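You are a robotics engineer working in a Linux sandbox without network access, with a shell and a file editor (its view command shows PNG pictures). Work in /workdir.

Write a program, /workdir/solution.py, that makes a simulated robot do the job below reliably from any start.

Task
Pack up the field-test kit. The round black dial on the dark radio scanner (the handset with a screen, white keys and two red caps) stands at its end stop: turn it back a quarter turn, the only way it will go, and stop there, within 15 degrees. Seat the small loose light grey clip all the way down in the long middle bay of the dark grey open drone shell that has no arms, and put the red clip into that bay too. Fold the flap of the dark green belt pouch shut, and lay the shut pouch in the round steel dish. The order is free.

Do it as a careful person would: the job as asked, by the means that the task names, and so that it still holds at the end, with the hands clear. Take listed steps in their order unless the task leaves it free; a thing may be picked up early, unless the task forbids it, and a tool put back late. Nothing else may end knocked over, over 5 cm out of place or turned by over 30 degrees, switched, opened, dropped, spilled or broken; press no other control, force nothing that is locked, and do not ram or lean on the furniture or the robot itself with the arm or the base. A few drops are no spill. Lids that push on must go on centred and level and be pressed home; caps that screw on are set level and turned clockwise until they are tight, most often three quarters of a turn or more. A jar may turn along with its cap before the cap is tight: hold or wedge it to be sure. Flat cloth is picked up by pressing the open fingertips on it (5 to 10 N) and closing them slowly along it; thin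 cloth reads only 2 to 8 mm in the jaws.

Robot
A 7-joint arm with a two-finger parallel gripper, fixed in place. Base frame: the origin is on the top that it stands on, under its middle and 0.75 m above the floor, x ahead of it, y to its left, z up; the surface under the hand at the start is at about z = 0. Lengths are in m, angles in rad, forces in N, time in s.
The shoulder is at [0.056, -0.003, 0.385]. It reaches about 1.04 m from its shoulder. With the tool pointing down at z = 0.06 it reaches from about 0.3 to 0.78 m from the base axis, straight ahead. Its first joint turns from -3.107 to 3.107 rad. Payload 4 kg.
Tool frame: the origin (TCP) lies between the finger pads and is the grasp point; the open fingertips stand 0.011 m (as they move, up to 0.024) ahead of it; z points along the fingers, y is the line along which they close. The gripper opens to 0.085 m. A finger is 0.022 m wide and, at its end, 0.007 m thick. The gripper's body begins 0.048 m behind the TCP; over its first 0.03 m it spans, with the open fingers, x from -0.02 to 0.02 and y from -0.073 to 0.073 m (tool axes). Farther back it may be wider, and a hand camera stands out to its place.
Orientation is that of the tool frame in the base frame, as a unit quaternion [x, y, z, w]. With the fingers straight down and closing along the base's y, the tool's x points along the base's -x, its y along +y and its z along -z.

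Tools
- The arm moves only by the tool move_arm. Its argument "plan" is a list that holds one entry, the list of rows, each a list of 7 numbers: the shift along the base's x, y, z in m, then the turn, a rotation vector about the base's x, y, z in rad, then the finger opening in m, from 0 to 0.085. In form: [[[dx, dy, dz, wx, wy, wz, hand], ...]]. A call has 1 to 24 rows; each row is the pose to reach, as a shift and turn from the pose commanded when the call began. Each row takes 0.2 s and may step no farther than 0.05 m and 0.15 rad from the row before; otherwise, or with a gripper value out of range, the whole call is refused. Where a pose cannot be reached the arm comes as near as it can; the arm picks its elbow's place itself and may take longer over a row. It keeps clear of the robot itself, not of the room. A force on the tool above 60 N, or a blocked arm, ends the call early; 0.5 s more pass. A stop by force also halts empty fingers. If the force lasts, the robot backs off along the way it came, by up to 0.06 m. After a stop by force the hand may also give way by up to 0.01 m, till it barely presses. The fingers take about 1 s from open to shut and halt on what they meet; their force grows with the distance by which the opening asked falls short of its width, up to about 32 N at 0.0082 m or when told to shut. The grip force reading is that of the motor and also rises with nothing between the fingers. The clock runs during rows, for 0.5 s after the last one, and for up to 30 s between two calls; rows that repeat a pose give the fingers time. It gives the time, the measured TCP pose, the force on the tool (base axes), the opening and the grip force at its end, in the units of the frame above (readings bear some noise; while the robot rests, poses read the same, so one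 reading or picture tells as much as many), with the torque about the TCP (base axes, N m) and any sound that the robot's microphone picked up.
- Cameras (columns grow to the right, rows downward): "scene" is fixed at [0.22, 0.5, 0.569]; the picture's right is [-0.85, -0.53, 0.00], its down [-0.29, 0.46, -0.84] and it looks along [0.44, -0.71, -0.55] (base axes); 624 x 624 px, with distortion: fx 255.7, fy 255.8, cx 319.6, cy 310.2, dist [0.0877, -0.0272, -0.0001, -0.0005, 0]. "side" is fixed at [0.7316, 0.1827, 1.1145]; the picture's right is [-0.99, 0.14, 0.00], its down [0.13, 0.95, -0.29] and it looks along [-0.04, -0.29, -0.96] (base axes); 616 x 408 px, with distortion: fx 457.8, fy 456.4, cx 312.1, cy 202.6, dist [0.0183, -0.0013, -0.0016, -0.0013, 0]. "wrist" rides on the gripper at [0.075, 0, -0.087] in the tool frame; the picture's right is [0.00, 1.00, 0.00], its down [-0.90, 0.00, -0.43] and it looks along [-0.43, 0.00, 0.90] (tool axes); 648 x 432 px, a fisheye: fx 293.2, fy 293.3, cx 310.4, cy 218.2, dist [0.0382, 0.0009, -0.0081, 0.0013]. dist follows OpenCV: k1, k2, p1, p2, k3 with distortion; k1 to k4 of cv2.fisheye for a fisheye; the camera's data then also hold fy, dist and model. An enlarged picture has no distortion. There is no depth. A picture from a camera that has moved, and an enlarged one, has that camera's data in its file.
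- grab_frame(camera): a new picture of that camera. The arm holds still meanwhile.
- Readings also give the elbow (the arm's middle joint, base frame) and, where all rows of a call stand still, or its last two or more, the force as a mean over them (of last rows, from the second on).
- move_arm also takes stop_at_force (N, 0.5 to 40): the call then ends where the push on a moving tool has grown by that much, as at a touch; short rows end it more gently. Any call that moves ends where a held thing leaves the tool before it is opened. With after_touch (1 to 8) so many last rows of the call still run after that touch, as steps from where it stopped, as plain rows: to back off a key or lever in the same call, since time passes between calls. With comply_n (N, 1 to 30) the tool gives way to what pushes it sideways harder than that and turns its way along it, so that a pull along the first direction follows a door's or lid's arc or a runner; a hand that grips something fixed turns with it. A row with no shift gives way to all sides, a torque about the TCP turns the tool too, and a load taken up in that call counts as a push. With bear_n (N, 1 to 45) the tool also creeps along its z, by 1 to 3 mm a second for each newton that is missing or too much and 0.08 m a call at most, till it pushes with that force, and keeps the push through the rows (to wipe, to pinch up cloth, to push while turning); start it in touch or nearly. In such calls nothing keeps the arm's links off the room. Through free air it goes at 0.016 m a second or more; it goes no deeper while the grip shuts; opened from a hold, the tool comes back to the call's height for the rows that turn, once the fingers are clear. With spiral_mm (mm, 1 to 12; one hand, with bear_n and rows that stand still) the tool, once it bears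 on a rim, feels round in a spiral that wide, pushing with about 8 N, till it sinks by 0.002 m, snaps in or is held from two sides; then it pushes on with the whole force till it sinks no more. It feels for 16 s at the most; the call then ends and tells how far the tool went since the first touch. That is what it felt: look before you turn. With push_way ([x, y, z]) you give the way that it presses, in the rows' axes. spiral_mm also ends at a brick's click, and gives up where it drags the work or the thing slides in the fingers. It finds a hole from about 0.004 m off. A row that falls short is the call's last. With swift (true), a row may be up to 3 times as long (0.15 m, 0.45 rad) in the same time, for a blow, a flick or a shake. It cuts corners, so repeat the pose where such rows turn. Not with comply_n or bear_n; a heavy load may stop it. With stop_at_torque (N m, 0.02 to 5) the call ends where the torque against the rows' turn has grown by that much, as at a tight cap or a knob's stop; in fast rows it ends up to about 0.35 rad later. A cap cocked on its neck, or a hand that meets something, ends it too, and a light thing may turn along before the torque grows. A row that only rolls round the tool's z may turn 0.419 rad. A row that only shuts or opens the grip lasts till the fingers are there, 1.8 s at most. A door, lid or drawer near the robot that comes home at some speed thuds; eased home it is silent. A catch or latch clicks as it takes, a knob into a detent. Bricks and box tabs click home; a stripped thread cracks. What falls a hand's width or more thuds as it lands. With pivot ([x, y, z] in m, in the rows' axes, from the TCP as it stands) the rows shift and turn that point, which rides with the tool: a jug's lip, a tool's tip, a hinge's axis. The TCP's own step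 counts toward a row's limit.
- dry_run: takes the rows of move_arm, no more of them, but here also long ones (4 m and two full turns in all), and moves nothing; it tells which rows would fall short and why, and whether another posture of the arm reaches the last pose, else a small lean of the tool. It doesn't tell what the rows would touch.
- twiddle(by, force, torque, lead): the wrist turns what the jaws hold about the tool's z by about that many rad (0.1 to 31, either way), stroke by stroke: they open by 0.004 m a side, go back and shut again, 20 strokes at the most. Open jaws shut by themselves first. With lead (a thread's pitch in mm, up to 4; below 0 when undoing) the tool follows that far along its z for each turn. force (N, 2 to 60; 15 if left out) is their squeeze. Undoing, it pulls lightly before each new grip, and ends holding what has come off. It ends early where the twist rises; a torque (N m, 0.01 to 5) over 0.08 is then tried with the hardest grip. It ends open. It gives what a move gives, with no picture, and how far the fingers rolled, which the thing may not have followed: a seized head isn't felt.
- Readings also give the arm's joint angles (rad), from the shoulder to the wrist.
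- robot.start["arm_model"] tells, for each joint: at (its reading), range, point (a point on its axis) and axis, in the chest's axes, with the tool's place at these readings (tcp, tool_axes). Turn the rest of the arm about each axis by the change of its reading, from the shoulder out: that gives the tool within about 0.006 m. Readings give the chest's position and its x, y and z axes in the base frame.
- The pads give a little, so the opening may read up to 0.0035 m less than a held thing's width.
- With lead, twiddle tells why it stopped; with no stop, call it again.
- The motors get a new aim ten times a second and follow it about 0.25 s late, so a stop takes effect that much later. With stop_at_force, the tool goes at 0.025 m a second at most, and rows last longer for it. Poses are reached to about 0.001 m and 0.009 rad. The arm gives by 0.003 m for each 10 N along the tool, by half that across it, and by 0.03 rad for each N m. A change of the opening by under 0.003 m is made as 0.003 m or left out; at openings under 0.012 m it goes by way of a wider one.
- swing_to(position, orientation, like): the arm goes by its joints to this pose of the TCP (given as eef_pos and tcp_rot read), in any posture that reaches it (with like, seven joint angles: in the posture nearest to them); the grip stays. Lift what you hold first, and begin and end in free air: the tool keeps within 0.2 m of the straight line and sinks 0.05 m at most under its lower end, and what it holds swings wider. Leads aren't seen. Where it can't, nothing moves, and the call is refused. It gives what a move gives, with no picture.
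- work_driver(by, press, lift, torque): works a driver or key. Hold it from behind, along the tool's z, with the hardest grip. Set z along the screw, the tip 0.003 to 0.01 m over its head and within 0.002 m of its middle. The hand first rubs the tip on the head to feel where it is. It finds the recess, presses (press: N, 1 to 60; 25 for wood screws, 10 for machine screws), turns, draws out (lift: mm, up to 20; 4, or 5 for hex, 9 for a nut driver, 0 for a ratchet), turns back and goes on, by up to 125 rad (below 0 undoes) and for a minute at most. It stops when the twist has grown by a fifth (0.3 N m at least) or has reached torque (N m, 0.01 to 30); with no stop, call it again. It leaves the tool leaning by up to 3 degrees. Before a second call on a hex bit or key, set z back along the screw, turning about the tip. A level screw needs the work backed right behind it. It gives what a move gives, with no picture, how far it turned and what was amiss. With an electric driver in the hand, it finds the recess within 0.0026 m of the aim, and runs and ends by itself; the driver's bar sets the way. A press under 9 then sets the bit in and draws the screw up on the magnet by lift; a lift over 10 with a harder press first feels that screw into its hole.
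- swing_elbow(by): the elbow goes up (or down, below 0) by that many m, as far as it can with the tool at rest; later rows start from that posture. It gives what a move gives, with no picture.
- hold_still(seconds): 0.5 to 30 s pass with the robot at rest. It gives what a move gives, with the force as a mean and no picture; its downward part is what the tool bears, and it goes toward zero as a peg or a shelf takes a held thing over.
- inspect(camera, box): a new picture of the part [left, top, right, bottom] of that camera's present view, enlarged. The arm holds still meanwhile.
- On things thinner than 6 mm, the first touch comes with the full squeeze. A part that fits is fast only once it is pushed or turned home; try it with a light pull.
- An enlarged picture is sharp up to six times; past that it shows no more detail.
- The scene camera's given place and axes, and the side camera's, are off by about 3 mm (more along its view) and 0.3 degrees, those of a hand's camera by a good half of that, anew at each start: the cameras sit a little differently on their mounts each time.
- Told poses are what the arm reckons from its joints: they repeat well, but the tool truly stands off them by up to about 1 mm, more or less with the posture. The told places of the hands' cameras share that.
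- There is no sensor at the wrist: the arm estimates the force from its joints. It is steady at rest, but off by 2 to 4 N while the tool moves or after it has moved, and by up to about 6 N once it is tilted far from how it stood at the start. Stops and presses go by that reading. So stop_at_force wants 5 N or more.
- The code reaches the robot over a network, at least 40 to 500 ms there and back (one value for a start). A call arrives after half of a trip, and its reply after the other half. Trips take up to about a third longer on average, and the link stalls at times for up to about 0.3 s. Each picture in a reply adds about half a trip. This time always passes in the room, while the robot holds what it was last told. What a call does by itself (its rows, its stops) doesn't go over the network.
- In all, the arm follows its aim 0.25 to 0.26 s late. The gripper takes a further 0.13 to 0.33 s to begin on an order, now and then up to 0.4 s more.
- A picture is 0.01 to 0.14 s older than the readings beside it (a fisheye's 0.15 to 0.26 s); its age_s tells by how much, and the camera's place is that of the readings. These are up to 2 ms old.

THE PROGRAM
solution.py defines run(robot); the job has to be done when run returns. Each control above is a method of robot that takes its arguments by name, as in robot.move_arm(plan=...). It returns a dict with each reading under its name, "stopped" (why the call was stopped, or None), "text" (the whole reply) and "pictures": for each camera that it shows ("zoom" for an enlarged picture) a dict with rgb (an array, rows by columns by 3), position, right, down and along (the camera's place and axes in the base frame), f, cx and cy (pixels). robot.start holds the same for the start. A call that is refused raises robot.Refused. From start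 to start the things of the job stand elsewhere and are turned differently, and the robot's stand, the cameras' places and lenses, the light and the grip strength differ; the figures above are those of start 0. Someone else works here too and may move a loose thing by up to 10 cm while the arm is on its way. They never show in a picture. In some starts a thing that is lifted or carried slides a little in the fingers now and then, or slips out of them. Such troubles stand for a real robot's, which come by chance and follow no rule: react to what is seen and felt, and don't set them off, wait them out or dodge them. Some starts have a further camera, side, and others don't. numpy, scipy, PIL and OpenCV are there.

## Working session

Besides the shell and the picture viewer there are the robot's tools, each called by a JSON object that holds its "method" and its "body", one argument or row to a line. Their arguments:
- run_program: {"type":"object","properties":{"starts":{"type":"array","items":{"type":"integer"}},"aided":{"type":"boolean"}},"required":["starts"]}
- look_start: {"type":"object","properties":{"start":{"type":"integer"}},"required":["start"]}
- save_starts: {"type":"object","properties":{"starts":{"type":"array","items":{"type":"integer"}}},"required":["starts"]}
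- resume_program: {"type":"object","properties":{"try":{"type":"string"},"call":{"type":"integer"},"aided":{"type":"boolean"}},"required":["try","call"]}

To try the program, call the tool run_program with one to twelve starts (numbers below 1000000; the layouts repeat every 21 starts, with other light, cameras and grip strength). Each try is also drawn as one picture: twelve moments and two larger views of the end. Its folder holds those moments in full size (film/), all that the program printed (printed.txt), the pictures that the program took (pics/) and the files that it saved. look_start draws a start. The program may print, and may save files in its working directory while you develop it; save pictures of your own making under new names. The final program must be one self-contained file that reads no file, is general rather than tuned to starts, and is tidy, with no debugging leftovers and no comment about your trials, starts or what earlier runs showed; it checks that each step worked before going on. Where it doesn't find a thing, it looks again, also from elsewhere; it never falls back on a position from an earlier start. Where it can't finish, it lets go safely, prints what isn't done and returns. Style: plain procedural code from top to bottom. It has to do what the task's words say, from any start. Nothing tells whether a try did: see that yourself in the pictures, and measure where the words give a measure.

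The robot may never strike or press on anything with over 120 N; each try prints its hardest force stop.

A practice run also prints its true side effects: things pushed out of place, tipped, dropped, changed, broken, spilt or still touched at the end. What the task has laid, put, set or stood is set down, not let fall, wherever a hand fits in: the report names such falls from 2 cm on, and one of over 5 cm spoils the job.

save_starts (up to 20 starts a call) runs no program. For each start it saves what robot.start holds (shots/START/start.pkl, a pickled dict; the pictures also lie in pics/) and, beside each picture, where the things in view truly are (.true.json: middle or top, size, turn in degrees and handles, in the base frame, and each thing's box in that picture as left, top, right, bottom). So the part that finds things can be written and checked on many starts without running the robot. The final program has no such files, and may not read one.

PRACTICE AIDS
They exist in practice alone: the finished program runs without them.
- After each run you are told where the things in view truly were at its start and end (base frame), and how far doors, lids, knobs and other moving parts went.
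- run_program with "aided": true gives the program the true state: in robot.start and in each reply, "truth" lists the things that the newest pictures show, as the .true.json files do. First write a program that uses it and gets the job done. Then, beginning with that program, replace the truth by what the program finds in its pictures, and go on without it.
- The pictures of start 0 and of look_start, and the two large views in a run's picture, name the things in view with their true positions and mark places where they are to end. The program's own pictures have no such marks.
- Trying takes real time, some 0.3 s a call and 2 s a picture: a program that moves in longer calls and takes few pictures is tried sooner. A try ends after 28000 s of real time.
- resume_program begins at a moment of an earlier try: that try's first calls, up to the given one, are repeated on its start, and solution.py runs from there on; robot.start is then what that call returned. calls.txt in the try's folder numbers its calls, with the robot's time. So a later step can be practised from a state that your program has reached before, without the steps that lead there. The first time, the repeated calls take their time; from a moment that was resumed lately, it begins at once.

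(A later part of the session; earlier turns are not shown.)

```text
truly, at the start (base frame, m): scanner tuning dial middle [0.847, -0.235, 0.034], turned to 180.0 degrees (shut 0.0, open 180.0); grey printed clip middle [0.539, -0.069, 0.01], turned 24.0 degrees; spare shell bay top [0.647, -0.063, 0.002], turned -131.0 degrees; red printed clip middle [0.524, -0.001, 0.011], turned 108.0 degrees; pouch flap middle [0.522, -0.218, 0.019], turned to -0.0 degrees (shut 93.0, open 0.0); nylon belt pouch middle [0.585, -0.176, 0.016], turned -146.0 degrees; steel parts dish middle [1.013, 0.057, 0.021], turned -53.0 degrees; desktop computer middle [0.237, -0.473, 0.341], turned -178.0 degrees; computer power button middle [0.171, -0.435, 0.147], slid to -0.0 (shut 0.0, open 0.002); monitor riser middle [0.237, -0.453, 0.069], turned -178.0 degrees; earbud case lid middle [0.21, -0.405, 0.066], turned to -0.0 degrees (shut 0.0, open 110.0); earbud case middle [0.188, -0.406, 0.066], turned -178.0 degrees; lid middle [0.493, -0.379, 0.099], turned 155.0 degrees; pocket notebook middle [0.459, -0.399, 0.072], turned -178.0 degrees; gift card middle [0.098, -0.419, 0.072], turned -85.0 degrees; f eight key middle [0.278, -0.31, 0.01], slid to -0.0 (shut 0.0, open 0.001)
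truly, at the end (base frame, m): scanner tuning dial middle [0.847, -0.235, 0.034], turned to 90.7 degrees (shut 0.0, open 180.0); grey printed clip middle [0.629, -0.084, 0.012], turned 2.0 degrees; spare shell bay top [0.647, -0.063, 0.002], turned -131.0 degrees; red printed clip middle [0.649, -0.066, 0.013], turned -162.0 degrees; pouch flap middle [0.984, 0.054, 0.041], turned to 93.0 degrees (shut 93.0, open 0.0); nylon belt pouch middle [1.016, 0.056, 0.03], turned -177.0 degrees; steel parts dish middle [1.013, 0.057, 0.021], turned -53.0 degrees; scanner sweep button middle [0.825, -0.209, 0.029], slid to -0.0 (shut 0.0, open 0.001); radio scanner middle [0.807, -0.239, 0.013], turned -136.0 degrees; felt marker middle [0.763, -0.197, 0.006], turned -34.0 degrees; dust cap middle [0.843, -0.187, 0.017], turned -136.0 degrees; dust cap middle [0.855, -0.2, 0.017], turned -136.0 degrees; aerial plug middle [0.766, -0.308, 0.01], turned -136.0 degrees; washer bag middle [0.73, -0.279, 0.001], turned 180.0 degrees; handwritten note middle [0.698, -0.217, 0.001], its own corners [[0.794, -0.155, 0.001], [0.697, -0.103, 0.0], [0.602, -0.279, 0.002], [0.699, -0.331, 0.002]], 100% lying open; printer spares bag middle [0.769, -0.101, 0.012], turned -64.0 degrees
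truly, parts that move: scanner tuning dial turns from 0 (shut) to 180 (open) degrees: 180 at the start, 90.7 to 180 on the way, 90.7 at the end; pouch flap turns from 93 (shut) to 0 (open) degrees: -0 at the start, -0 to 93 on the way, 93 at the end; computer power button slides from 0 (shut) to 2 (open) mm: -0 at the start, -0 to -0 on the way, -0 at the end; earbud case lid turns from 0 (shut) to 110 (open) degrees: -0 at the start, -0 to -0 on the way, -0 at the end; f eight key slides from 0 (shut) to 1 (open) mm: -0 at the start, -0 to -0 on the way, -0 at the end; left control key slides from 0 (shut) to 1 (open) mm: -0 at the start, -0 to -0 on the way, -0 at the end; left shift key slides from 0 (shut) to 1 (open) mm: -0 at the start, -0 to -0 on the way, -0 at the end; caps lock key slides from 0 (shut) to 1 (open) mm: -0 at the start, -0 to -0 on the way, -0 at the end
All done.

start 1011: the program ran to its end; ended at 418 s after 261 calls; force stops 0; side effects: none; picture: runs/028_start1011/film.png
truly, at the start (base frame, m): scanner tuning dial middle [0.847, -0.234, 0.034], turned to 180.0 degrees (shut 0.0, open 180.0); grey printed clip middle [0.542, 0.114, 0.01], turned -173.0 degrees; spare shell bay top [0.647, -0.063, 0.002], turned -131.0 degrees; red printed clip middle [0.53, -0.018, 0.011], turned 62.0 degrees; pouch flap middle [0.537, -0.076, 0.019], turned to -0.0 degrees (shut 93.0, open 0.0); nylon belt pouch middle [0.53, -0.153, 0.016], turned 84.0 degrees; steel parts dish middle [1.032, -0.042, 0.021], turned 143.0 degrees; lid middle [0.493, -0.378, 0.099], turned 155.0 degrees; left control key middle [0.437, -0.21, 0.005], slid to -0.0 (shut 0.0, open 0.001); left shift key middle [0.44, -0.228, 0.006],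 slid to -0.0 (shut 0.0, open 0.001); function key middle [0.412, -0.211, 0.005], slid to -0.0 (shut 0.0, open 0.001); pipe key middle [0.42, -0.229, 0.006], slid to -0.0 (shut 0.0, open 0.001); caps lock key middle [0.436, -0.246, 0.007], slid to -0.0 (shut 0.0, open 0.001); tab key middle [0.439, -0.264, 0.008], slid to -0.0 (shut 0.0, open 0.001); letter z key middle [0.401, -0.229, 0.006], slid to -0.0 (shut 0.0, open 0.001); letter a key middle [0.411, -0.247, 0.007], slid to -0.0 (shut 0.0, open 0.001)
truly, at the end (base frame, m): scanner tuning dial middle [0.847, -0.235, 0.034], turned to 90.9 degrees (shut 0.0, open 180.0); grey printed clip middle [0.624, -0.087, 0.012], turned 1.0 degrees; spare shell bay top [0.647, -0.063, 0.002], turned -131.0 degrees; red printed clip middle [0.643, -0.071, 0.013], turned -172.0 degrees; pouch flap middle [1.003, -0.042, 0.041], turned to 93.0 degrees (shut 93.0, open 0.0); nylon belt pouch middle [1.035, -0.043, 0.03], turned 177.0 degrees; steel parts dish middle [1.032, -0.042, 0.021], turned 143.0 degrees; scanner sweep button middle [0.826, -0.209, 0.029], slid to -0.0 (shut 0.0, open 0.001); scanner level up button middle [0.827, -0.196, 0.029], slid to -0.0 (shut 0.0, open 0.001); radio scanner middle [0.807, -0.238, 0.013], turned -136.0 degrees; felt marker middle [0.763, -0.197, 0.006], turned -35.0 degrees; dust cap middle [0.843, -0.187, 0.017], turned -136.0 degrees; dust cap middle [0.856, -0.199, 0.017], turned -136.0 degrees; aerial plug middle [0.766, -0.307, 0.01], turned -136.0 degrees; washer bag middle [0.73, -0.278, 0.001], turned 180.0 degrees; handwritten note middle [0.698, -0.217, 0.001], its own corners [[0.794, -0.155, 0.001], [0.697, -0.103, 0.0], [0.602, -0.279, 0.002], [0.699, -0.331, 0.002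]], 100% lying open
truly, parts that move: scanner tuning dial turns from 0 (shut) to 180 (open) degrees: 180 at the start, 90.9 to 180 on the way, 90.9 at the end; pouch flap turns from 93 (shut) to 0 (open) degrees: -0 at the start, -0 to 93 on the way, 93 at the end; left control key slides from 0 (shut) to 1 (open) mm: -0 at the start, -0 to -0 on the way, -0 at the end; left shift key slides from 0 (shut) to 1 (open) mm: -0 at the start, -0 to -0 on the way, -0 at the end; function key slides from 0 (shut) to 1 (open) mm: -0 at the start, -0 to -0 on the way, -0 at the end; pipe key slides from 0 (shut) to 1 (open) mm: -0 at the start, -0 to -0 on the way, -0 at the end; caps lock key slides from 0 (shut) to 1 (open) mm: -0 at the start, -0 to -0 on the way, -0 at the end; tab key slides from 0 (shut) to 1 (open) mm: -0 at the start, -0 to -0 on the way, -0 at the end
All done.
```

```bash
cd /workdir && md5sum solution.py dev/solution_final1.py && ls runs | tail -15 && ls runs/028_start1004* && cat runs/028_start1004*/printed.txt && wc -l solution.py
```

```text
1fa421ace09a9a822800e3f86b24454a  solution.py
1fa421ace09a9a822800e3f86b24454a  dev/solution_final1.py
027_start119
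027_start120
027_start121
028_start1000
028_start1001
028_start1002
028_start1003
028_start1004
028_start1005
028_start1006
028_start1007
028_start1008
028_start1009
028_start1010
028_start1011
calls.txt
film
film.png
pics
printed.txt
solution.py
All done.
888 solution.py
```

```bash
cd /workdir && cat solution.py | sed -n 1,450p
```

```text
"""Packs up the field-test kit: the pouch shut and in the dish, both clips in the bay, the dial a quarter turn back.

Each thing is found by fitting a model of its edges to enlarged pictures from the wrist camera. Each step is a loop
that looks, acts and looks again, until the pictures show that the step is done.
"""
from types import SimpleNamespace

import cv2
import numpy as np
from scipy.spatial.transform import Rotation

MM = 0.001
DEG = np.pi / 180

SHOULDER = np.array([0.06, 0.0, 0.385])
UPPER_ARM, FOREARM, HAND = 0.4208, 0.3143, 0.3095
TRAVEL_HEIGHT = 0.15
WIDE, PAD_WIDTH, FINGER_THICKNESS = 85, 22, 13

arm = SimpleNamespace(
    robot=None,
    hand=None, aim=None,  # the hand's pose, as measured and as asked
    width=None, opening=None,  # the fingers' gap, as measured and as asked
    load=None,  # what was last picked up, and how
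    view=None,  # the newest picture of a thing
    mount_error=None)  # how far the camera sits off its told place, in the hand's axes


# ---------------------------------------------------------------- poses
# A pose is a 4 x 4 matrix in metres. The hand's pose has its origin at the TCP, x toward the camera and z back
# along the fingers, so that a hand that points down is upright. Sizes of things and openings are in mm.

def heading(angle):
    return np.array([np.cos(angle), np.sin(angle)])


def turn(angle):
    return np.array([[np.cos(angle), -np.sin(angle)], [np.sin(angle), np.cos(angle)]])


def nearest(angle, reference=0.0):
    """The angle, give or take whole turns, that lies nearest to the reference."""
    return reference + (angle - reference + np.pi) % (2 * np.pi) - np.pi


def frame(position, yaw=0.0, lean=(0, 0)):
    """The pose that is turned by yaw, and then tipped so that its underside points so far ahead and to the left."""
    pose = np.eye(4)
    pose[:3, :3] = (Rotation.from_euler("z", yaw) * Rotation.from_rotvec([lean[1], -lean[0], 0])).as_matrix()
    pose[:3, 3] = position
    return pose


def offset(x, y, z, yaw=0.0, lean=(0, 0)):
    """The same, with the position in mm."""
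    return frame(np.array([x, y, z]) * MM, yaw, lean)


def raised(pose, height):
    return frame([0, 0, height]) @ pose


def placed(pose, points):
    return np.asarray(points) @ pose[:3, :3].T + pose[:3, 3]


def apart(pose, other):
    return np.linalg.norm(pose[:3, 3] - other[:3, 3])


def bearing(pose):
    """The direction in which a pose lies from the shoulder."""
    return np.arctan2(pose[1, 3] - SHOULDER[1], pose[0, 3] - SHOULDER[0])


def lean_of(pose):
    across = np.hypot(*pose[2, :2])
    return pose[2, :2] / max(across, 1e-9) * np.arctan2(across, pose[2, 2])


def yaw_of(pose):
    """A pose's yaw, within half a turn of its bearing."""
    return nearest(np.arctan2(pose[1, 0] - pose[0, 1], pose[0, 0] + pose[1, 1]), bearing(pose))


def twist(pose):
    return abs(yaw_of(pose) - bearing(pose))


def on_desk(pose, height=0.0):
    return frame([*pose[:2, 3], height], yaw_of(pose))


def tips_at(pose, opening):
    """The hand's pose that brings the middle between its fingertips to a pose. The tips swing out as they shut."""
    return pose @ offset(0, 0, np.sqrt(57.5 ** 2 - (opening / 2 - 5.5) ** 2) - 33)


def tool_rotation(hand):
    return Rotation.from_matrix(hand[:3, :3] * [1, -1, -1])


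def wrist_of(hand):
    """Where the wrist stands from the shoulder."""
    return placed(hand, [0, 0, HAND]) - SHOULDER


def posture(hand):
    """Joint angles for a pose of the hand, with the elbow straight up and the wrist least twisted."""
    wrist = wrist_of(hand)
    span = min(np.linalg.norm(wrist), UPPER_ARM + FOREARM - 0.002)
    swivel = np.arctan2(wrist[1], wrist[0])
    elbow = np.arccos((span ** 2 - UPPER_ARM ** 2 - FOREARM ** 2) / (2 * UPPER_ARM * FOREARM))
    bend = np.arctan2(FOREARM * np.sin(elbow), UPPER_ARM + FOREARM * np.cos(elbow))
    lift = np.arctan2(np.hypot(*wrist[:2]), wrist[2]) - bend
    a, b, c = (Rotation.from_euler("ZY", [swivel, lift + elbow]).inv() * tool_rotation(hand)).as_euler("ZYZ")
    wrists = [(nearest(-a), b, nearest(np.pi - c)), (nearest(np.pi - a), -b, nearest(-c))]
    return np.array([swivel, lift, 0.0, elbow, *min(wrists, key=lambda w: abs(w[0]) + abs(w[2]))])


# ---------------------------------------------------------------- moving

def hand_in(reply):
    hand = frame(reply["eef_pos"])
    hand[:3, :3] = Rotation.from_quat(reply["tcp_rot"]).as_matrix() * [1, -1, -1]
    return hand


def arrived(reply, goal):
    """Takes in a reply, and tells whether the hand has come to the goal."""
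    arm.hand, arm.width = hand_in(reply), reply["grip_width"] / MM
    there = not reply.get("stopped") and apart(arm.hand, goal) < 6 * MM
    arm.aim = goal if there else arm.hand
    return there


def follow(poses, **options):
    """Takes the hand through these poses, and tells whether it came to the last."""
    for first in range(0, len(poses), 24):
        part = poses[first:first + 24]
        shifts = [(pose - arm.aim)[:3, 3] for pose in part]
        turns = [Rotation.from_matrix(pose[:3, :3] @ arm.aim[:3, :3].T).as_rotvec() for pose in part]
        rows = np.c_[shifts, turns, np.full(len(part), arm.opening * MM)]
        if not arrived(arm.robot.move_arm(plan=[rows.tolist()], **options), part[-1]):
            return False
    return True


def move(goal, step=0.025, **options):
    """A straight move; tells whether it came to its end."""
    begin, end = (np.array([*pose[:3, 3], yaw_of(pose), *lean_of(pose)]) for pose in (arm.aim, goal))
    count = int(np.ceil(max(apart(arm.aim, goal) / step, np.linalg.norm((end - begin)[3:]) / 0.13, 1)))
    return follow([frame(way[:3], way[3], way[4:]) for way in np.linspace(begin, end, count + 1)[1:]], **options)


def feel_to(goal, force=8, step=0.004):
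    """Goes gently to a pose and stops at a touch. Gives how far short of it the hand ended."""
    move(goal, step, stop_at_force=force)
    return apart(arm.hand, goal)


def rise(height=TRAVEL_HEIGHT):
    if arm.aim[2, 3] < height - MM:
        move(raised(arm.aim, height - arm.aim[2, 3]))


def travel(goal):
    """Takes the empty hand up, over and down to a pose, with the elbow high."""
    rise()
    above = raised(goal, max(0, TRAVEL_HEIGHT - goal[2, 3]))
    try:
        there = arrived(arm.robot.swing_to(position=above[:3, 3].tolist(), like=posture(above).tolist(),
                                           orientation=tool_rotation(above).as_quat().tolist()), above)
    except arm.robot.Refused:
        there = move(above)
    return there and (goal[2, 3] >= TRAVEL_HEIGHT or move(goal))


def set_fingers(opening):
    """Opens or shuts the fingers, and gives how wide they then stand."""
    if opening != arm.opening:
        arm.opening = opening
        arrived(arm.robot.move_arm(plan=[[[0, 0, 0, 0, 0, 0, float(opening * MM)]]]), arm.aim)
    return arm.width


def withdraw():
    """Takes the fingers straight up and clear, and opens them wide."""
    if arm.aim[2, 3] < TRAVEL_HEIGHT - 0.04:
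        move(raised(arm.aim, 0.036), 0.006)
    rise()
    set_fingers(WIDE)


# ---------------------------------------------------------------- pictures

def project(view, points):
    """Pixels of points of the base frame in a picture."""
    rays = points - view["position"]
    x, y, z = rays @ view["right"], rays @ view["down"], rays @ view["along"]
    if view.get("model") == "fisheye":
        radius = np.hypot(x, y) + 1e-12
        angle = np.arctan2(radius, z)
        scale = angle * np.polyval([*view["dist"][3::-1], 1], angle ** 2) / radius
    else:
        scale = 1 / np.maximum(z, 1e-6)
    return np.stack([view["cx"] + view["f"] * x * scale, view["cy"] + view.get("fy", view["f"]) * y * scale], -1)


def enlarge(box):
    view = dict(arm.robot.inspect(camera="wrist", box=[int(side) for side in box])["pictures"]["zoom"])
    view["hand"] = arm.hand[:3, :3]
    view["position"] = view["position"] + view["hand"] @ arm.mount_error
    return view


def picture(point, size):
    """An enlarged picture from the hand, once it has settled, of a patch of that size round a point."""
    arrived(arm.robot.hold_still(seconds=0.5), arm.aim)
    camera = arm.robot.start["pictures"]["wrist"]
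    point = placed(hand_in(arm.robot.start) @ np.linalg.inv(arm.hand), point)
    corner = np.array(camera["rgb"].shape[1::-1])
    middle = np.clip(project(camera, point), 0, corner)
    half = min(size / 2 / np.linalg.norm(point - camera["position"]), 0.8) * camera["f"]
    return enlarge([*np.maximum(middle - half, 0), *np.minimum(middle + half, corner)])


# ---------------------------------------------------------------- what the things look like
# A shape is what a thing shows as it rests on one of its sides. Each of its points stands for a piece of an edge:
# x, y, z (m), the heading of the normal, 1 if that is known to point to the lighter side, and the piece's length (m).

def edge(corners, z, lighter=1, spacing=2.0):
    """Points along a line; lighter is 1 where its left side is known to be the lighter one, and else 0."""
    points = []
    for a, b in zip(np.array(corners[:-1], float), np.array(corners[1:], float)):
        count = max(1, round(np.linalg.norm(b - a) / spacing))
        normal = np.arctan2(*(b - a)[::-1]) + np.pi / 2
        points += [[*(a + (b - a) * (k + 0.5) / count) * MM, z * MM, normal, lighter, spacing * MM]
                   for k in range(count)]
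    return points


def loop(corners, z, lighter=1, spacing=2.0):
    return edge([*corners, corners[0]], z, lighter, spacing)


def circle(centre, radius, z, lighter, count):
    return [[*(centre + radius * heading(angle)) * MM, z * MM, angle + np.pi, lighter, 6 * radius / count * MM]
            for angle in np.arange(count) * 2 * np.pi / count]


def stripe(corners, width, z, spacing):
    """Both edges of a light line."""
    return [[*((x, y) + width / 2 * MM * heading(outward)), height, outward + np.pi, 1, length]
            for x, y, height, normal, _, length in edge(corners, z, 1, spacing)
            for outward in (normal, normal + np.pi)]


def new_shape(points, outline=(), grip=None, width=None):
    """The outline is the footprint. The fingertips close along y at the point grip, where the thing has that width."""
    points = np.array(points)
    return SimpleNamespace(points=points, top=points[:, 2].max(), outline=outline, grip=grip, width=width)


def lying_shape(outline, length, a, b):
    """A prism that lies on the corners a and b of its outline."""
    x, z = ((np.array(loop(outline, 0, spacing=0.2))[:, :2] / MM - a) @ turn(np.arctan2(*(b - a)[::-1]))).T
    x -= (x.min() + x.max()) / 2
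    ridge = [(along, z[abs(x - along) < 0.8].max()) for along in np.linspace(x.min() + 0.5, x.max() - 0.5, 11)]
    ends = [[along * MM, side * length / 2 * MM, height * MM, -side * np.pi / 2, 1, 2 * MM]
            for along, height in ridge for side in (-1, 1)]
    footprint = [(x.min(), length / 2), (x.min(), -length / 2), (x.max(), -length / 2), (x.max(), length / 2)]
    sides = edge(footprint[:2], ridge[0][1]) + edge(footprint[2:], ridge[-1][1])
    return new_shape(ends + sides, footprint, (0, 0, z.max() - 9), length)


def clip_shapes(outline, height, grip, width):
    """A clip is a prism: it stands on either end, or lies on one of its sides."""
    mirrored = np.array(outline)[::-1] * [-1, 1]
    hull = cv2.convexHull(np.float32(outline))[:, 0]
    sides = [(a, b) for a, b in zip(hull, np.roll(hull, -1, 0)) if np.linalg.norm(b - a) > 8]
    return [new_shape(loop(outline, height), outline, grip, width),
            new_shape(loop(mirrored, height), mirrored, (-grip[0], *grip[1:]), width),
            *(lying_shape(outline, height, a, b) for a, b in sides)]


def plain(r, g, b):
    return 0.3 * r + 0.5 * g + 0.2 * b


def bluish(r, g, b):
    return b + 0.3 * (g - r)


def reddish(r, g, b):
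    return 150 + (r + g) / 2 * np.clip((r - g - 10) / 50, 0, 1)


def new_thing(shapes, cell, size, least, grain=0.35, colour=plain, carried=False):
    """cell is the grid of the search, size the patch that a picture of the thing takes in, least the share of its
    edges that must show, grain how far they may stray, and colour the mix that brings them out.
    Its pose is unknown until it is seen."""
    return SimpleNamespace(shapes=shapes, cell=cell * MM, size=size * MM, least=least, grain=grain * MM, colour=colour,
                           carried=carried, shape=shapes[0], pose=None, way_back=None)


# The shell's frame lies in its middle bay, with x along the bay, from the block that stands in it to its end wall.
SHELL_RIM, BAY_FLOOR, BAY_END, BLOCK_FACE = 32, 2.7, 45.3, -14.3
BAY_WALLS = [(-39.2, 18.2), (48.0, 18.5), (44.6, -18.3), (-42.2, -18.5)]
SHELL_LEFT = [(-40.2, 20.6), (-38.3, 25.4), (-33.6, 32.7), (-27.4, 39.3), (-22.5, 42.7), (-18.1, 43.8), (-12.8, 42.5),
              (-6.7, 39.0), (-0.4, 34.7), (8.1, 31.0), (19.2, 27.8), (29.9, 26.2), (38.2, 26.0)]
SHELL_RIGHT = [(48.2, 26.8), (56.8, 27.9), (64.3, 26.8), (69.7, 23.5), (72.6, 17.2), (72.6, 7.5), (71.1, -5.9),
               (69.8, -19.1), (67.3, -25.5), (62.9, -29.7), (55.3, -31.3), (43.4, -29.9), (32.5, -27.9),
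               (21.0, -27.7), (10.6, -29.0), (0.4, -32.8), (-8.4, -37.2), (-16.5, -42.6), (-22.8, -45.2),
               (-27.7, -44.5), (-34.0, -39.2), (-39.3, -31.3), (-43.3, -22.6)]
SHELL_EDGES = (stripe(BAY_WALLS, 1.9, SHELL_RIM, 4) + stripe(SHELL_LEFT, 2.2, SHELL_RIM, 6)
               + stripe(SHELL_RIGHT, 2.2, SHELL_RIM, 6))
SHELL = new_thing([new_shape(SHELL_EDGES, SHELL_LEFT + SHELL_RIGHT)], cell=2, size=150, least=0.5)

GREY_OUTLINE = [(-12.3, 8.6), (-10.3, -8.7), (-2.3, -8.8), (-2.3, -4.5), (12.4, -4.4), (11.1, 8.5)]
GREY = new_thing(clip_shapes(GREY_OUTLINE, height=19, grip=(0, 0, 11), width=17.3),
                 cell=1.2, size=70, least=0.7, colour=bluish, carried=True)

RED_OUTLINE = [(-13.2, -8.7), (-0.8, -13.8), (-0.8, -3.1), (13.6, -2.6), (13.8, 6.3), (-0.9, 6.6), (-1.1, 13.8),
               (-7.2, 13.5), (-7.3, 10.1), (-13.8, 10.4)]
RED = new_thing(clip_shapes(RED_OUTLINE, height=21.3, grip=(13.4, 1.8, 14), width=8.7),
                cell=1.4, size=70, least=0.62, colour=reddish, carried=True)

# The pouch shows its stitches, its stud and its long sides; its x points to the flap's hinge.
POUCH_TOP, POUCH_MIDDLE, HINGE = 31, 2.5, (51.5, 2)
POUCH_OUTLINE = [(-50, -24), (53, -24), (53, 24), (-50, 24)]
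POUCH_EDGES = (stripe([(-30, -14.7), (-12.3, 0), (-30, 14.7)], 1.0, POUCH_TOP, 2.5)
               + circle((29, 0), 6, POUCH_TOP, 0, 10)
               + edge([(-40, 21.7), (48, 21.7)], POUCH_TOP, 0, 5) + edge([(-40, -21.7), (48, -21.7)], POUCH_TOP, 0, 5))
POUCH = new_thing([new_shape(POUCH_EDGES, POUCH_OUTLINE, width=40)],
                  cell=1.6, size=150, least=0.6, grain=0.5, carried=True)

# With the pouch in the hand, only two arcs of the dish's rim are in view.
DISH_FLOOR = 14
DISH_EDGES = circle((0, 0), 74.8, 42, 0, 60) + circle((0, 0), 63, DISH_FLOOR, 0, 30)
DISH = new_thing([new_shape(DISH_EDGES)], cell=2, size=210, least=0.53, grain=0.7)
RIM_ARCS = [point for point in circle((0, 0), 74.8, 42, 0, 120)
            if 25 * DEG < abs(np.arctan2(point[1], point[0])) < 80 * DEG]
DISH_RIM = new_thing([new_shape(RIM_ARCS)], cell=2, size=210, least=0.95, grain=0.7)

# The scanner shows its white keys, the light middle of its dial and its screen; the dial has a fan of marks.
DIAL_AXIS, DIAL_TOP = (-30.3, 24.6), 42
KEYS = [(-33, -17), (-42.3, -17), (-23.7, -17), (-33, -25.2), (-33, -8.8)]
SCANNER_EDGES = ([point for key in KEYS for point in circle(key, 3.1, 33, 1, 8)] + circle(DIAL_AXIS, 7, DIAL_TOP, 1, 12)
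                 + loop([(-15.2, -32), (52, -32), (52, 21.2), (-15.2, 21.2)], 26, 0, 6))
SCANNER = new_thing([new_shape(SCANNER_EDGES)], cell=1.8, size=150, least=0.5)
DIAL_MARKS = [point for angle in np.arange(-54, 55, 18) * DEG
              for point in stripe([7.4 * heading(angle), 8.6 * heading(angle)], 1.0, DIAL_TOP, 0.4)]
DIAL = new_thing([new_shape(circle((0, 0), 7.05, DIAL_TOP, 1, 36) + DIAL_MARKS, width=22)],
                 cell=0.3, size=45, least=0.7)


# ---------------------------------------------------------------- matching shapes to pictures
# A fit may change a shape's shift (0 to 2) and turn (3 to 5) in its own axes, and the camera's place (6 to 8).

SLIDE, LEVEL, ANYHOW = [0], [0, 1, 5], [0, 1, 2, 3, 4, 5]
MOUNT, MOUNT_HEIGHT = [6, 7, 8], [8]
DIRECTIONS = 16


def tone(view, colour, blur):
    """The logarithm of a mix of a picture's colours, smoothed by so many pixels."""
    mix = np.maximum(colour(*np.moveaxis(view["rgb"].astype(np.float32), 2, 0)), 0)
    return cv2.GaussianBlur(np.log(mix + 25), (0, 0), max(blur, 0.7))


def pixel_size(view, point):
    return np.linalg.norm(point - view["position"]) / view["f"]


def sample(image, view, points):
    """A picture's values where points of the base frame show; not a number outside the picture."""
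    pixels = project(view, points).astype(np.float32)
    return cv2.remap(image, pixels[..., 0], pixels[..., 1], cv2.INTER_LINEAR, borderValue=np.nan)


def edge_offsets(view, image, points, normals, pieces, signed, reach):
    """For each point: how far along its normal the best edge lies, and how clear that edge is (0 to 1)."""
    pixel = pixel_size(view, points.mean(0))
    step = max(pixel / 2, reach / 12)
    steps = np.arange(-np.ceil(reach / step) - 2, np.ceil(reach / step) + 3) * step
    profile = np.mean([sample(image, view, (points + along * pieces)[:, None] + steps[:, None] * normals[:, None])
                       for along in np.linspace(-0.43, 0.43, 7)], axis=0)
    slope = np.nan_to_num(profile[:, 2:] - profile[:, :-2])
    slope = np.where(signed[:, None], slope, np.abs(slope))
    before, middle, after = slope[:, :-2], slope[:, 1:-1], slope[:, 2:]
    peaks = np.where((middle > before) & (middle >= after) & (middle > 0), middle, 0)
    best = np.arange(len(points)), np.argmax(peaks * np.exp(-(steps[2:-2] / reach) ** 2), axis=1)
    between = (after[best] - before[best]) / np.maximum(4 * middle[best] - 2 * (before[best] + after[best]), 1e-6)
    contrast = peaks[best] / (2 * step) * pixel
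    return steps[2:-2][best[1]] + np.clip(between, -0.5, 0.5) * step, contrast ** 2 / (contrast ** 2 + 0.015 ** 2)


def fit(thing, shape, pose, views, free=LEVEL, mount=(0, 0, 0)):
    """Draws a shape onto the edges in the pictures. The match holds its pose and the share of its edges that show."""
    middle = placed(pose, [0, 0, shape.top])
    grain = max(*(pixel_size(view, middle) for view in views), thing.grain)
    images = [tone(view, thing.colour, 0.3 * MM / pixel_size(view, middle)) for view in views]
    damping = np.diag(np.repeat([1e-3, 1e-6, 1e-3], 3)[free])
    for reach in np.geomspace(1.5 * thing.cell if free == LEVEL else 4 * MM, 2 * grain, 7):
        points, axes = placed(pose, shape.points[:, :3]), pose[:3, :3]
        normals = heading(shape.points[:, 3]).T @ axes[:, :2].T
        pieces = np.cross(normals, axes[:, 2]) * shape.points[:, 5:]
        terms, edges = [], []
        for view, image in zip(views, images):
            view = {**view, "position": view["position"] + view["hand"] @ mount}
            rays = points - view["position"]
            shift = normals - np.outer(np.sum(normals * rays, 1) / (rays @ axes[:, 2]), axes[:, 2])
            terms.append(np.c_[shift @ axes, np.cross(points - pose[:3, 3], shift) @ axes, -shift @ view["hand"]])
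            edges.append(edge_offsets(view, image, points, normals, pieces, shape.points[:, 4] > 0, reach))
        terms, (offsets, weights) = np.vstack(terms)[:, free], np.hstack(edges)
        change, misses = np.zeros(9), offsets
        for _ in range(5):
            weighted = terms.T * weights / (1 + (misses / (0.4 * reach)) ** 2)
            change[free] = np.linalg.solve(weighted @ terms + damping, weighted @ offsets)
            misses = offsets - terms @ change[free]
        pose, mount = pose @ frame(change[:3], change[5], (-change[4], change[3])), mount + change[6:]
    share = np.mean(weights * np.exp(-(misses / (1.2 * grain)) ** 4))
    return SimpleNamespace(shape=shape, pose=pose, mount=mount, share=share)


def edge_maps(thing, views, ground, height, cells):
    """How clear an edge of each direction is in the cells of a square at that height over the ground pose.
    The first set of maps lets either side be the lighter one, the second doesn't."""
    fine = 2 if thing.cell > 0.6 * MM else 1
    ticks = (np.arange(cells * fine) - (cells * fine - 1) / 2) * thing.cell / fine
    plane = placed(ground, np.dstack(np.broadcast_arrays(ticks, ticks[:, None], height)))
    slope, deepest = np.zeros(plane.shape[:2], np.complex64), np.zeros(plane.shape[:2])
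    for view in views:
        scale = view["f"] * abs(view["along"][2]) / abs(view["position"][2] - height)
        image = sample(tone(view, thing.colour, 0.5 * thing.cell / fine * scale), view, plane)
        inside = cv2.distanceTransform(np.isfinite(image).astype(np.uint8), cv2.DIST_L1, 3) - 2
        gradient = (cv2.Sobel(image, -1, 1, 0) + 1j * cv2.Sobel(image, -1, 0, 1)) / 8
        slope, deepest = np.where(inside > deepest, gradient, slope), np.maximum(inside, deepest)
    strength, direction = np.abs(slope) ** 2 / (np.abs(slope) ** 2 + 0.03 ** 2), np.angle(slope)
    maps = []
    for angle in np.arange(DIRECTIONS) * 2 * np.pi / DIRECTIONS:
        answer = np.float32(strength * np.maximum(np.cos(direction - angle), 0) ** 4)
        maps.append(cv2.dilate(answer, np.ones((fine, fine)))[fine - 1::fine, fine - 1::fine])
    return np.maximum(maps, np.roll(maps, DIRECTIONS // 2, axis=0)), np.array(maps)


def candidates(thing, shape, views, ground, radius, swing=np.pi):
    """The three poses, within a radius and a swing of the ground pose, at which a shape best suits the pictures."""
    extent = np.hypot(*shape.points[:, :2].T).max()
```

```bash
cd /workdir && sed -n 450,890p solution.py
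```

```text
    extent = np.hypot(*shape.points[:, :2].T).max()
    margin, inner = int(extent / thing.cell) + 2, 2 * int(radius / thing.cell) + 1
    heights = shape.top + np.round((shape.points[:, 2] - shape.top) / (3 * MM)) * 3 * MM
    maps = {height: edge_maps(thing, views, ground, height, inner + 2 * margin) for height in np.unique(heights)}
    best, best_yaw = np.full((inner, inner), -1, np.float32), np.zeros((inner, inner))
    for yaw in [0.0] if thing is DISH else np.arange(-swing, swing, 1.3 * thing.cell / extent):
        total = np.zeros_like(best)
        cells = np.rint(shape.points[:, :2] @ turn(yaw).T / thing.cell).astype(int) + margin
        for (column, row), height, (normal, signed) in zip(cells, heights, shape.points[:, 3:5]):
            direction = round((normal + yaw) / (2 * np.pi) * DIRECTIONS) % DIRECTIONS
            total += maps[height][int(signed)][direction, row:row + inner, column:column + inner]
        best_yaw[total > best] = yaw
        best = np.maximum(best, total)
    poses = []
    for _ in range(3):
        row, column = np.unravel_index(np.argmax(best), best.shape)
        x, y = (np.array([column, row]) - inner // 2) * thing.cell
        poses.append(ground @ frame([x, y, 0], best_yaw[row, column]))
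        cv2.circle(best, (int(column), int(row)), max(2, int(0.3 * extent / thing.cell)), -1, -1)
    return poses


# ---------------------------------------------------------------- finding the things

FALL_HEIGHTS = (0.0, DISH_FLOOR * MM, 0.03)  # a fallen thing rests on the desk, in the dish or on another thing


def middle_of(thing):
    return placed(thing.pose, [0, 0, thing.shape.top / 2])


def level(thing):
    """A thing's pose, but for any tilt."""
    return raised(frame(middle_of(thing), yaw_of(thing.pose)), -thing.shape.top / 2)


def picture_of(thing, pose, radius=0.0):
    """A picture that takes in the thing, if it lies within a radius of the pose."""
    arm.view = picture(placed(pose, [0, 0, thing.shape.points[:, 2].mean()]), thing.size + 2 * max(0, radius - 0.015))
    return arm.view


def ranked(matches):
    return sorted(matches, key=lambda match: -match.share)


def search(thing, shapes, view, ground, radius, swing=np.pi):
    """The ways in which these shapes fit a picture near a pose, the best first."""
    return ranked(fit(thing, shape, pose, [view]) for shape in shapes
                  for pose in candidates(thing, shape, [view], ground, radius, swing))


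def accept(thing, matches, strictness=1.0):
    """Takes the first match as the thing's place, if enough of its edges show."""
    good = matches[0].share >= thing.least * strictness
    if good:
        thing.shape, thing.pose = matches[0].shape, matches[0].pose
    return good


def spot(thing):
    """Looks from where the hand is, which may hide a part of the thing, whether it is still in its place."""
    return accept(thing, search(thing, [thing.shape], picture_of(thing, thing.pose), thing.pose, 0.008, 0.2), 0.7)


def look_over(pose, aside, height=TRAVEL_HEIGHT):
    """Brings the camera over a pose; far out, the hand leans to get there."""
    reach = min(np.linalg.norm(pose[:2, 3] - SHOULDER[:2]) - 0.03, 0.84)
    position = SHOULDER[:2] + turn(bearing(pose)) @ [reach, aside]
    travel(frame([*position, height], bearing(pose), (np.interp(reach, [0.58, 0.84], [0, 35 * DEG]), 0)))


def examine(thing, shape, pose):
    """Looks closely at a place. A thing that may have fallen is seen from two sides, to tell its height and tilt."""
    views = []
    for aside in (0.04, -0.04) if thing.carried else (0.0,):
        look_over(pose, aside)
        views.append(picture_of(thing, pose))
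    matches = [search(thing, [shape], view, on_desk(pose, pose[2, 3]), 0.015)[0] for view in views]
    if apart(matches[0].pose, matches[-1].pose) < 2 * MM and accept(thing, ranked(matches)):
        return True
    if not thing.carried:
        return False
    guesses = [guess for height in FALL_HEIGHTS
               for guess in search(thing, thing.shapes, views[0], on_desk(pose, height), 0.025)[:3]]
    return accept(thing, ranked(fit(thing, guess.shape, guess.pose, views, ANYHOW) for guess in guesses))


def look_about(thing, aside):
    """Looks from higher up at what lies round a thing's last place, and then closely at the likeliest spots."""
    look_over(thing.pose, aside, 0.22)
    view = picture_of(thing, on_desk(thing.pose), 0.12)
    guesses = ranked(guess for height in (FALL_HEIGHTS if thing.carried else [0.0])
                     for guess in search(thing, thing.shapes, view, on_desk(thing.pose, height), 0.12))
    for _ in range(3):
        if not guesses or guesses[0].share < 0.6 * thing.least:
            break
        if examine(thing, guesses[0].shape, guesses[0].pose):
            return True
        guesses = [guess for guess in guesses if apart(on_desk(guess.pose), on_desk(guesses[0].pose)) > 0.02]
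    return False


def pick_out(thing, tiles, ground):
    """Enlarges the likeliest spots of a wide view, one after the other, until one of them shows the thing."""
    for shape in thing.shapes[:1] if thing.pose is None else thing.shapes:
        for guess in candidates(thing, shape, tiles, ground, 0.42):
            if accept(thing, search(thing, [shape], picture_of(thing, guess), guess, 0.008)):
                return True
    return False


def survey(things):
    """Searches the desk from high up, turning to new parts of it until all these things are found."""
    first = -10 * DEG if SHELL.pose is None else bearing(SHELL.pose)
    for direction in (first, -55 * DEG, -30 * DEG, 15 * DEG):
        stand = frame([*SHOULDER[:2], 0], direction)
        travel(stand @ offset(400, 0, 480, 0, (33 * DEG, 0)))
        tiles = [enlarge([left, top, left + 160, top + 160]) for top in (0, 140) for left in (90, 235, 380)]
        things = [thing for thing in things if not pick_out(thing, tiles, stand @ offset(720, 0, 0))]
        if not things:
            break
    return not things


def find(thing):
    """Looks for a thing where it was last seen, then round about, then all over the desk."""
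    if thing.pose is not None:
        if examine(thing, thing.shape, thing.pose) or look_about(thing, 0.0) or look_about(thing, 0.08):
            return True
    return survey([thing]) and examine(thing, thing.shape, thing.pose)


def mount_match():
    """Seen from three sides the shell has to stand at one place: that tells how far the camera is off."""
    views = []
    for side in (0, -100 * DEG, 100 * DEG):
        travel(frame([*SHELL.pose[:2, 3], TRAVEL_HEIGHT], bearing(SHELL.pose) + side))
        views.append(picture_of(SHELL, SHELL.pose))
    rough = [search(SHELL, SHELL.shapes, view, SHELL.pose, 0.015, 0.2)[0].pose for view in views]
    matches = [fit(SHELL, SHELL.shape, pose, [view], LEVEL + MOUNT_HEIGHT) for pose, view in zip(rough, views)]
    terms = np.vstack([np.c_[np.eye(2), -view["hand"][:2, :2]] for view in views])
    x, y, *across = np.linalg.lstsq(terms, np.ravel([match.pose[:2, 3] for match in matches]), rcond=None)[0]
    mount = (*across, np.median([match.mount[2] for match in matches]))
    return fit(SHELL, SHELL.shape, frame([x, y, 0], yaw_of(matches[0].pose)), views, LEVEL + MOUNT, mount)


def measure_camera_mount():
    """Close looks can be trusted only after this, so till then the shell is sought from afar."""
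    for _ in range(3):
        if SHELL.pose is not None:
            match = mount_match()
            if accept(SHELL, [match], 1.5):
                arm.mount_error = match.mount
                return
        survey([SHELL])


# ---------------------------------------------------------------- taking and laying down
# A grip is the hand's pose in the frame of the thing that it takes. A seat is a thing's pose in that of its holder.

def gap_to(thing, point):
    """How far (mm) a point lies beside a thing; far, if it is above it."""
    x, y, z = placed(np.linalg.inv(thing.pose), point) / MM
    if z > thing.shape.top / MM + 2:
        return np.inf
    return -cv2.pointPolygonTest(np.float32(thing.shape.outline), (x, y), True)


def room(thing, grip, opening):
    """How near (mm) the open fingers come to the other things, in a grip on this one; 4 mm is as good as more."""
    fingers = [(x, side * (opening / 2 + y), z) for x in (-PAD_WIDTH / 2, 0, PAD_WIDTH / 2) for side in (-1, 1)
               for y in (0, FINGER_THICKNESS) for z in range(0, 41, 8)]
    points = placed(level(thing) @ grip @ np.linalg.inv(tips_at(np.eye(4), opening)), MM * np.array(fingers))
    others = [other for other in (SHELL, POUCH, GREY, RED) if other is not thing and other.pose is not None]
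    return min([4] + [gap_to(other, point) for other in others for point in points])


def come_down(thing, grip, opening):
    """Brings the hand over a thing, looks again, and lowers it to the grip. Tells whether it got there."""
    travel(raised(level(thing) @ grip, 0.055))
    if not spot(thing):
        return False
    set_fingers(opening)
    return move(raised(level(thing) @ grip, 0.028)) and feel_to(level(thing) @ grip) < 3 * MM


def holding():
    return arm.load is not None and arm.opening == 0 and arm.width > 0.75 * arm.load.width


def carry(goal, step=0.015):
    """Moves with the load, and tells whether both arrived. A lost load lies about under the hand."""
    if not holding():
        return False
    there = move(goal, step)
    arm.load.thing.pose = on_desk(arm.hand @ np.linalg.inv(arm.load.grip))
    return there and holding()


def pick_up(thing, grip, opening, lift):
    """Grips a thing and lifts it, if it has its right width in the fingers. Tells whether it is held."""
    if not come_down(thing, grip, opening):
        return False
    if thing.way_back is None or thing.pose[2, 3] < 8 * MM:
        thing.way_back = arm.aim
    arm.load = SimpleNamespace(thing=thing, grip=grip, opening=opening, lift=lift, width=set_fingers(0))
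    if abs(arm.load.width - thing.shape.width) > max(2.5, 0.18 * thing.shape.width):
        set_fingers(opening)
    carry(raised(arm.aim, lift), 0.01)
    return holding()


def slide_of(load):
    """How far the load has slid along the pads. In the hand's shadow only its edges across them can be trusted."""
    pose = arm.hand @ np.linalg.inv(load.grip)
    points = load.thing.shape.points * [1, 1, 1, 1, 0, 1]
    facing = np.cos(points[:, 3]) * np.sign(load.grip[0, 0])
    edges = new_shape([*points[abs(facing) > 0.5], *points[facing < -0.7] * [1, 1, 0, 1, 0, 1]])
    view = picture_of(load.thing, pose)
    match = max((fit(load.thing, edges, pose @ offset(x, 0, 0), [view], SLIDE) for x in range(-8, 9, 4)),
                key=lambda match: match.share - 10 * apart(match.pose, pose))
    return np.linalg.inv(pose) @ match.pose if match.share > 0.2 else np.eye(4)


def put_back():
    """Sets whatever is still in the hand down on the desk, where it was taken from."""
    if holding():
        carry(raised(arm.load.thing.way_back, arm.load.lift))
    if holding():
        feel_to(raised(arm.load.thing.way_back, -0.008), 7, 0.003)
        set_fingers(arm.load.opening)


def lay_down(holder, seat, height, slack, opening):
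    """Lowers the load over its seat in a holder, to a height (mm) or to a touch within slack (mm) of that, and opens
    the fingers. If the holder is no longer there, or the load won't go in, it is put back."""
    load = arm.load
    in_view, floor = (DISH_RIM, DISH_FLOOR) if holder is DISH else (SHELL, BAY_FLOOR)
    if carry(raised(holder.pose @ seat @ load.grip, load.lift)) and spot(in_view):
        hand = holder.pose @ seat @ np.linalg.inv(slide_of(load)) @ load.grip
        if carry(raised(hand, load.lift - 3 * MM)) and feel_to(raised(hand, height * MM), 5, 0.003) < slack * MM:
            load.thing.pose = on_desk(holder.pose @ seat, floor * MM)
            set_fingers(opening)
        else:
            carry(raised(hand, load.lift))
    put_back()


# ---------------------------------------------------------------- the pouch

POUCH_OPENING = 58


def flap_is_shut():
    """In the newest picture: the shut flap hides the end of the lettering and leaves its beginning."""
    image = tone(arm.view, POUCH.colour, 0.7)
    patch = np.dstack(np.broadcast_arrays(np.linspace(0, 8, 30), np.linspace(-13.5, -9, 12)[:, None], POUCH_TOP))
    beginning, end = (sample(image, arm.view, placed(POUCH.pose, (patch + [x, 0, 0]) * MM)) for x in (-19, 0))
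    return np.nanstd(end) < 0.4 * np.nanstd(beginning)


def pusher(angle, yaw, clearance=0):
    """The hand's pose on the pouch in which the shut fingers hold the flap at an angle from open."""
    x, z = turn(angle) @ [36 + clearance, 42.5] + HINGE
    return tips_at(offset(x + PAD_WIDTH / 2, 0, z, yaw), 0)


def fold_flap():
    """Pushes the flap round its hinge, and presses it home."""
    yaw = np.pi if twist(POUCH.pose) > 45 * DEG else 0.0
    if come_down(POUCH, pusher(0, yaw, clearance=9), 0):
        follow([level(POUCH) @ pusher(angle, yaw) for angle in np.arange(0, 91, 5) * DEG])
        feel_to(raised(arm.aim, -0.008), 6, 0.002)


def pouch_grip(seat, yaw, along):
    """The fingers take the pouch's sides so far (mm) past its middle. They lean along it, enough to reach the dish."""
    for lean in np.arange(50, 59) * DEG:
        grip = tips_at(offset(POUCH_MIDDLE, 0, 0, yaw) @ offset(along, 0, 18, 0, (lean, 0)), POUCH.shape.width)
        if np.linalg.norm(wrist_of(raised(DISH.pose @ seat @ grip, DISH_FLOOR * MM))) < 0.725:
            break
    return grip


def pouch_in_dish():
    x, y, z = (middle_of(POUCH) - DISH.pose[:3, 3]) / MM
    return np.hypot(x, y) < 25 and z < 36


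def stow_pouch(insist):
    """Shuts the pouch and lays it in the dish. If a clip is in the fingers' way it waits, unless told to insist."""
    for _ in range(7):
        if not (find(DISH) and find(POUCH)):
            break
        if not flap_is_shut():
            fold_flap()
        elif pouch_in_dish():
            return True
        else:
            yaw = 0.0 if np.cos(yaw_of(POUCH.pose) - bearing(POUCH.pose) + 20 * DEG) > 0 else np.pi
            DISH.pose = DISH_RIM.pose = frame(DISH.pose[:3, 3], bearing(DISH.pose))
            seat = offset(0, 0, 0, yaw) @ offset(-POUCH_MIDDLE, 0, 0)
            grips = [pouch_grip(seat, yaw, along) for along in (8, 2, 14, 20)]
            grip = max(grips, key=lambda grip: room(POUCH, grip, POUCH_OPENING))
            if room(POUCH, grip, POUCH_OPENING) < 2 and not insist:
                break
            if pick_up(POUCH, grip, POUCH_OPENING, lift=0.062):
                lay_down(DISH, seat, height=DISH_FLOOR - 4, slack=20, opening=POUCH_OPENING - 2)
        withdraw()
    return False


# ---------------------------------------------------------------- the clips

def in_shell(points):
    return placed(np.linalg.inv(SHELL.pose), points) / MM


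def in_bay(clip):
    x, y, z = in_shell(middle_of(clip))
    return abs(x - 3) < 42 and abs(y) < 13 and z < (18 if clip is GREY else 24)


def grey_seat():
    """Tipped away from the bay's end wall: so the fingers fit in, and leave room for the red clip."""
    width = GREY.shape.width
    return offset(BAY_END - 5 - width, -0.5, 0, 0, (27 * DEG, 0)) @ offset(width / 2, 0, 0, np.pi / 2)


def red_seat():
    """Midway between the block that stands in the bay and the grey clip."""
    end = BAY_END - 15
    if GREY.pose is not None and in_bay(GREY):
        end = in_shell(placed(GREY.pose, [(x * MM, y * MM, 0) for x, y in GREY.shape.outline]))[:, 0].min()
    return offset(max((BLOCK_FACE + end) / 2, 0), -0.5, 0)


def drawbacks(grip, clip, seat):
    """What speaks against a grip, the worst first: the wrist can't take it, it hides the clip, it twists the wrist."""
    most = max(twist(clip.pose @ grip), twist(SHELL.pose @ seat @ grip))
    return most > 165 * DEG, np.linalg.inv(grip)[0, 3] < -5 * MM, most


def stow_clip(clip):
    """The grey clip is lowered till it touches the bay's floor, the red one till the fingertips are at the rim."""
    for _ in range(6):
        if not (find(SHELL) and find(clip)):
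            break
        if in_bay(clip):
            return True
        seat, width = grey_seat() if clip is GREY else red_seat(), clip.shape.width
        grips = [tips_at(offset(*clip.shape.grip, yaw), width) for yaw in (0, np.pi)]
        grip = min(grips, key=lambda grip: drawbacks(grip, clip, seat))
        openings = (width + 9,) if clip is GREY else (width + 23, width + 14, width + 9)
        if pick_up(clip, grip, max(openings, key=lambda opening: room(clip, grip, opening)), lift=0.046):
            if clip is GREY:
                lay_down(SHELL, seat, height=BAY_FLOOR - 3, slack=8, opening=width + 3.3)
            else:
                tips = SHELL_RIM - 2.5 if width < 12 else SHELL_RIM + 1.5
                lay_down(SHELL, seat, height=tips - clip.shape.grip[2], slack=3, opening=width + 4.5)
        withdraw()
    return False


# ---------------------------------------------------------------- the dial

STROKE = 46 * DEG


def dial_hand(direction, lean):
    """The hand's pose with the pads on the dial's sides, their lowest corner just over the scanner's top."""
    crossing = frame([*DIAL.pose[:2, 3], (29.5 + 5 * np.sin(lean)) * MM], direction, (lean, 0))
    return tips_at(crossing @ offset(PAD_WIDTH / 2 - 5, 0, 0), DIAL.shape.width)


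def stroke_dial(angle):
    """Turns the dial anticlockwise by an angle, swinging the hand round its axis with the least lean that reaches.
    It bears down a little, so that the desk holds the light scanner."""
    first = bearing(DIAL.pose) - angle / 2
    for lean in np.arange(10, 61, 2) * DEG:
        if np.linalg.norm(wrist_of(dial_hand(bearing(DIAL.pose) + STROKE / 2, lean))) < 0.70:
            break
    if come_down(DIAL, np.linalg.inv(DIAL.pose) @ dial_hand(first, lean), DIAL.shape.width + 10):
        if abs(set_fingers(DIAL.shape.width - 6) - DIAL.shape.width) < 3:
            way = [dial_hand(first + angle * k / 16, lean) for k in [0, 0, *range(17), 16, 16]]
            follow([raised(hand, -2 * MM) for hand in way] + way[-1:])
        set_fingers(DIAL.shape.width + 10)


def turn_dial():
    """Turns the dial in strokes, until its marks stand a quarter turn from where they first stood on the scanner."""
    for _ in range(7):
        if not find(SCANNER):
            break
        DIAL.pose = SCANNER.pose @ offset(*DIAL_AXIS, 0)
        if accept(DIAL, search(DIAL, DIAL.shapes, picture_of(DIAL, DIAL.pose), DIAL.pose, 0.006)):
            setting = yaw_of(DIAL.pose) - yaw_of(SCANNER.pose)
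            if DIAL.goal is None:
                DIAL.goal = setting + np.pi / 2
            left = nearest(DIAL.goal - setting)
            if abs(left) < 7 * DEG:
                return True
            stroke_dial(np.clip(left, -STROKE, STROKE))
            withdraw()
    return False


# ---------------------------------------------------------------- the job

def run(robot):
    """Finds the things, does the four steps, and prints what isn't done."""
    things = [SHELL, POUCH, GREY, RED, SCANNER, DISH]
    for thing in things:
        thing.shape, thing.pose, thing.way_back = thing.shapes[0], None, None
    DIAL.goal = None
    arm.robot, arm.opening, arm.load, arm.mount_error = robot, WIDE, None, np.zeros(3)
    arrived(robot.start, hand_in(robot.start))

    pouch = grey = red = dial = False
    try:
        survey(things)
        measure_camera_mount()
        # The second round checks each step once more, and takes up what the first had to leave.
        for last_round in (False, True):
            pouch = stow_pouch(insist=last_round)
            grey = stow_clip(GREY)
            red = (grey or last_round) and stow_clip(RED)
            dial = turn_dial()
    except robot.Refused as refusal:
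        print("Stopped, as the robot refused a call:", refusal)
        put_back()
        withdraw()
    rise(0.2)

    steps = {"shut pouch in the dish": pouch, "grey clip in the bay": grey, "red clip in the bay": red,
             "dial a quarter turn back": dial}
    undone = [step for step, done in steps.items() if not done]
    print("Not done: " + ", ".join(undone) if undone else "All done.")
```

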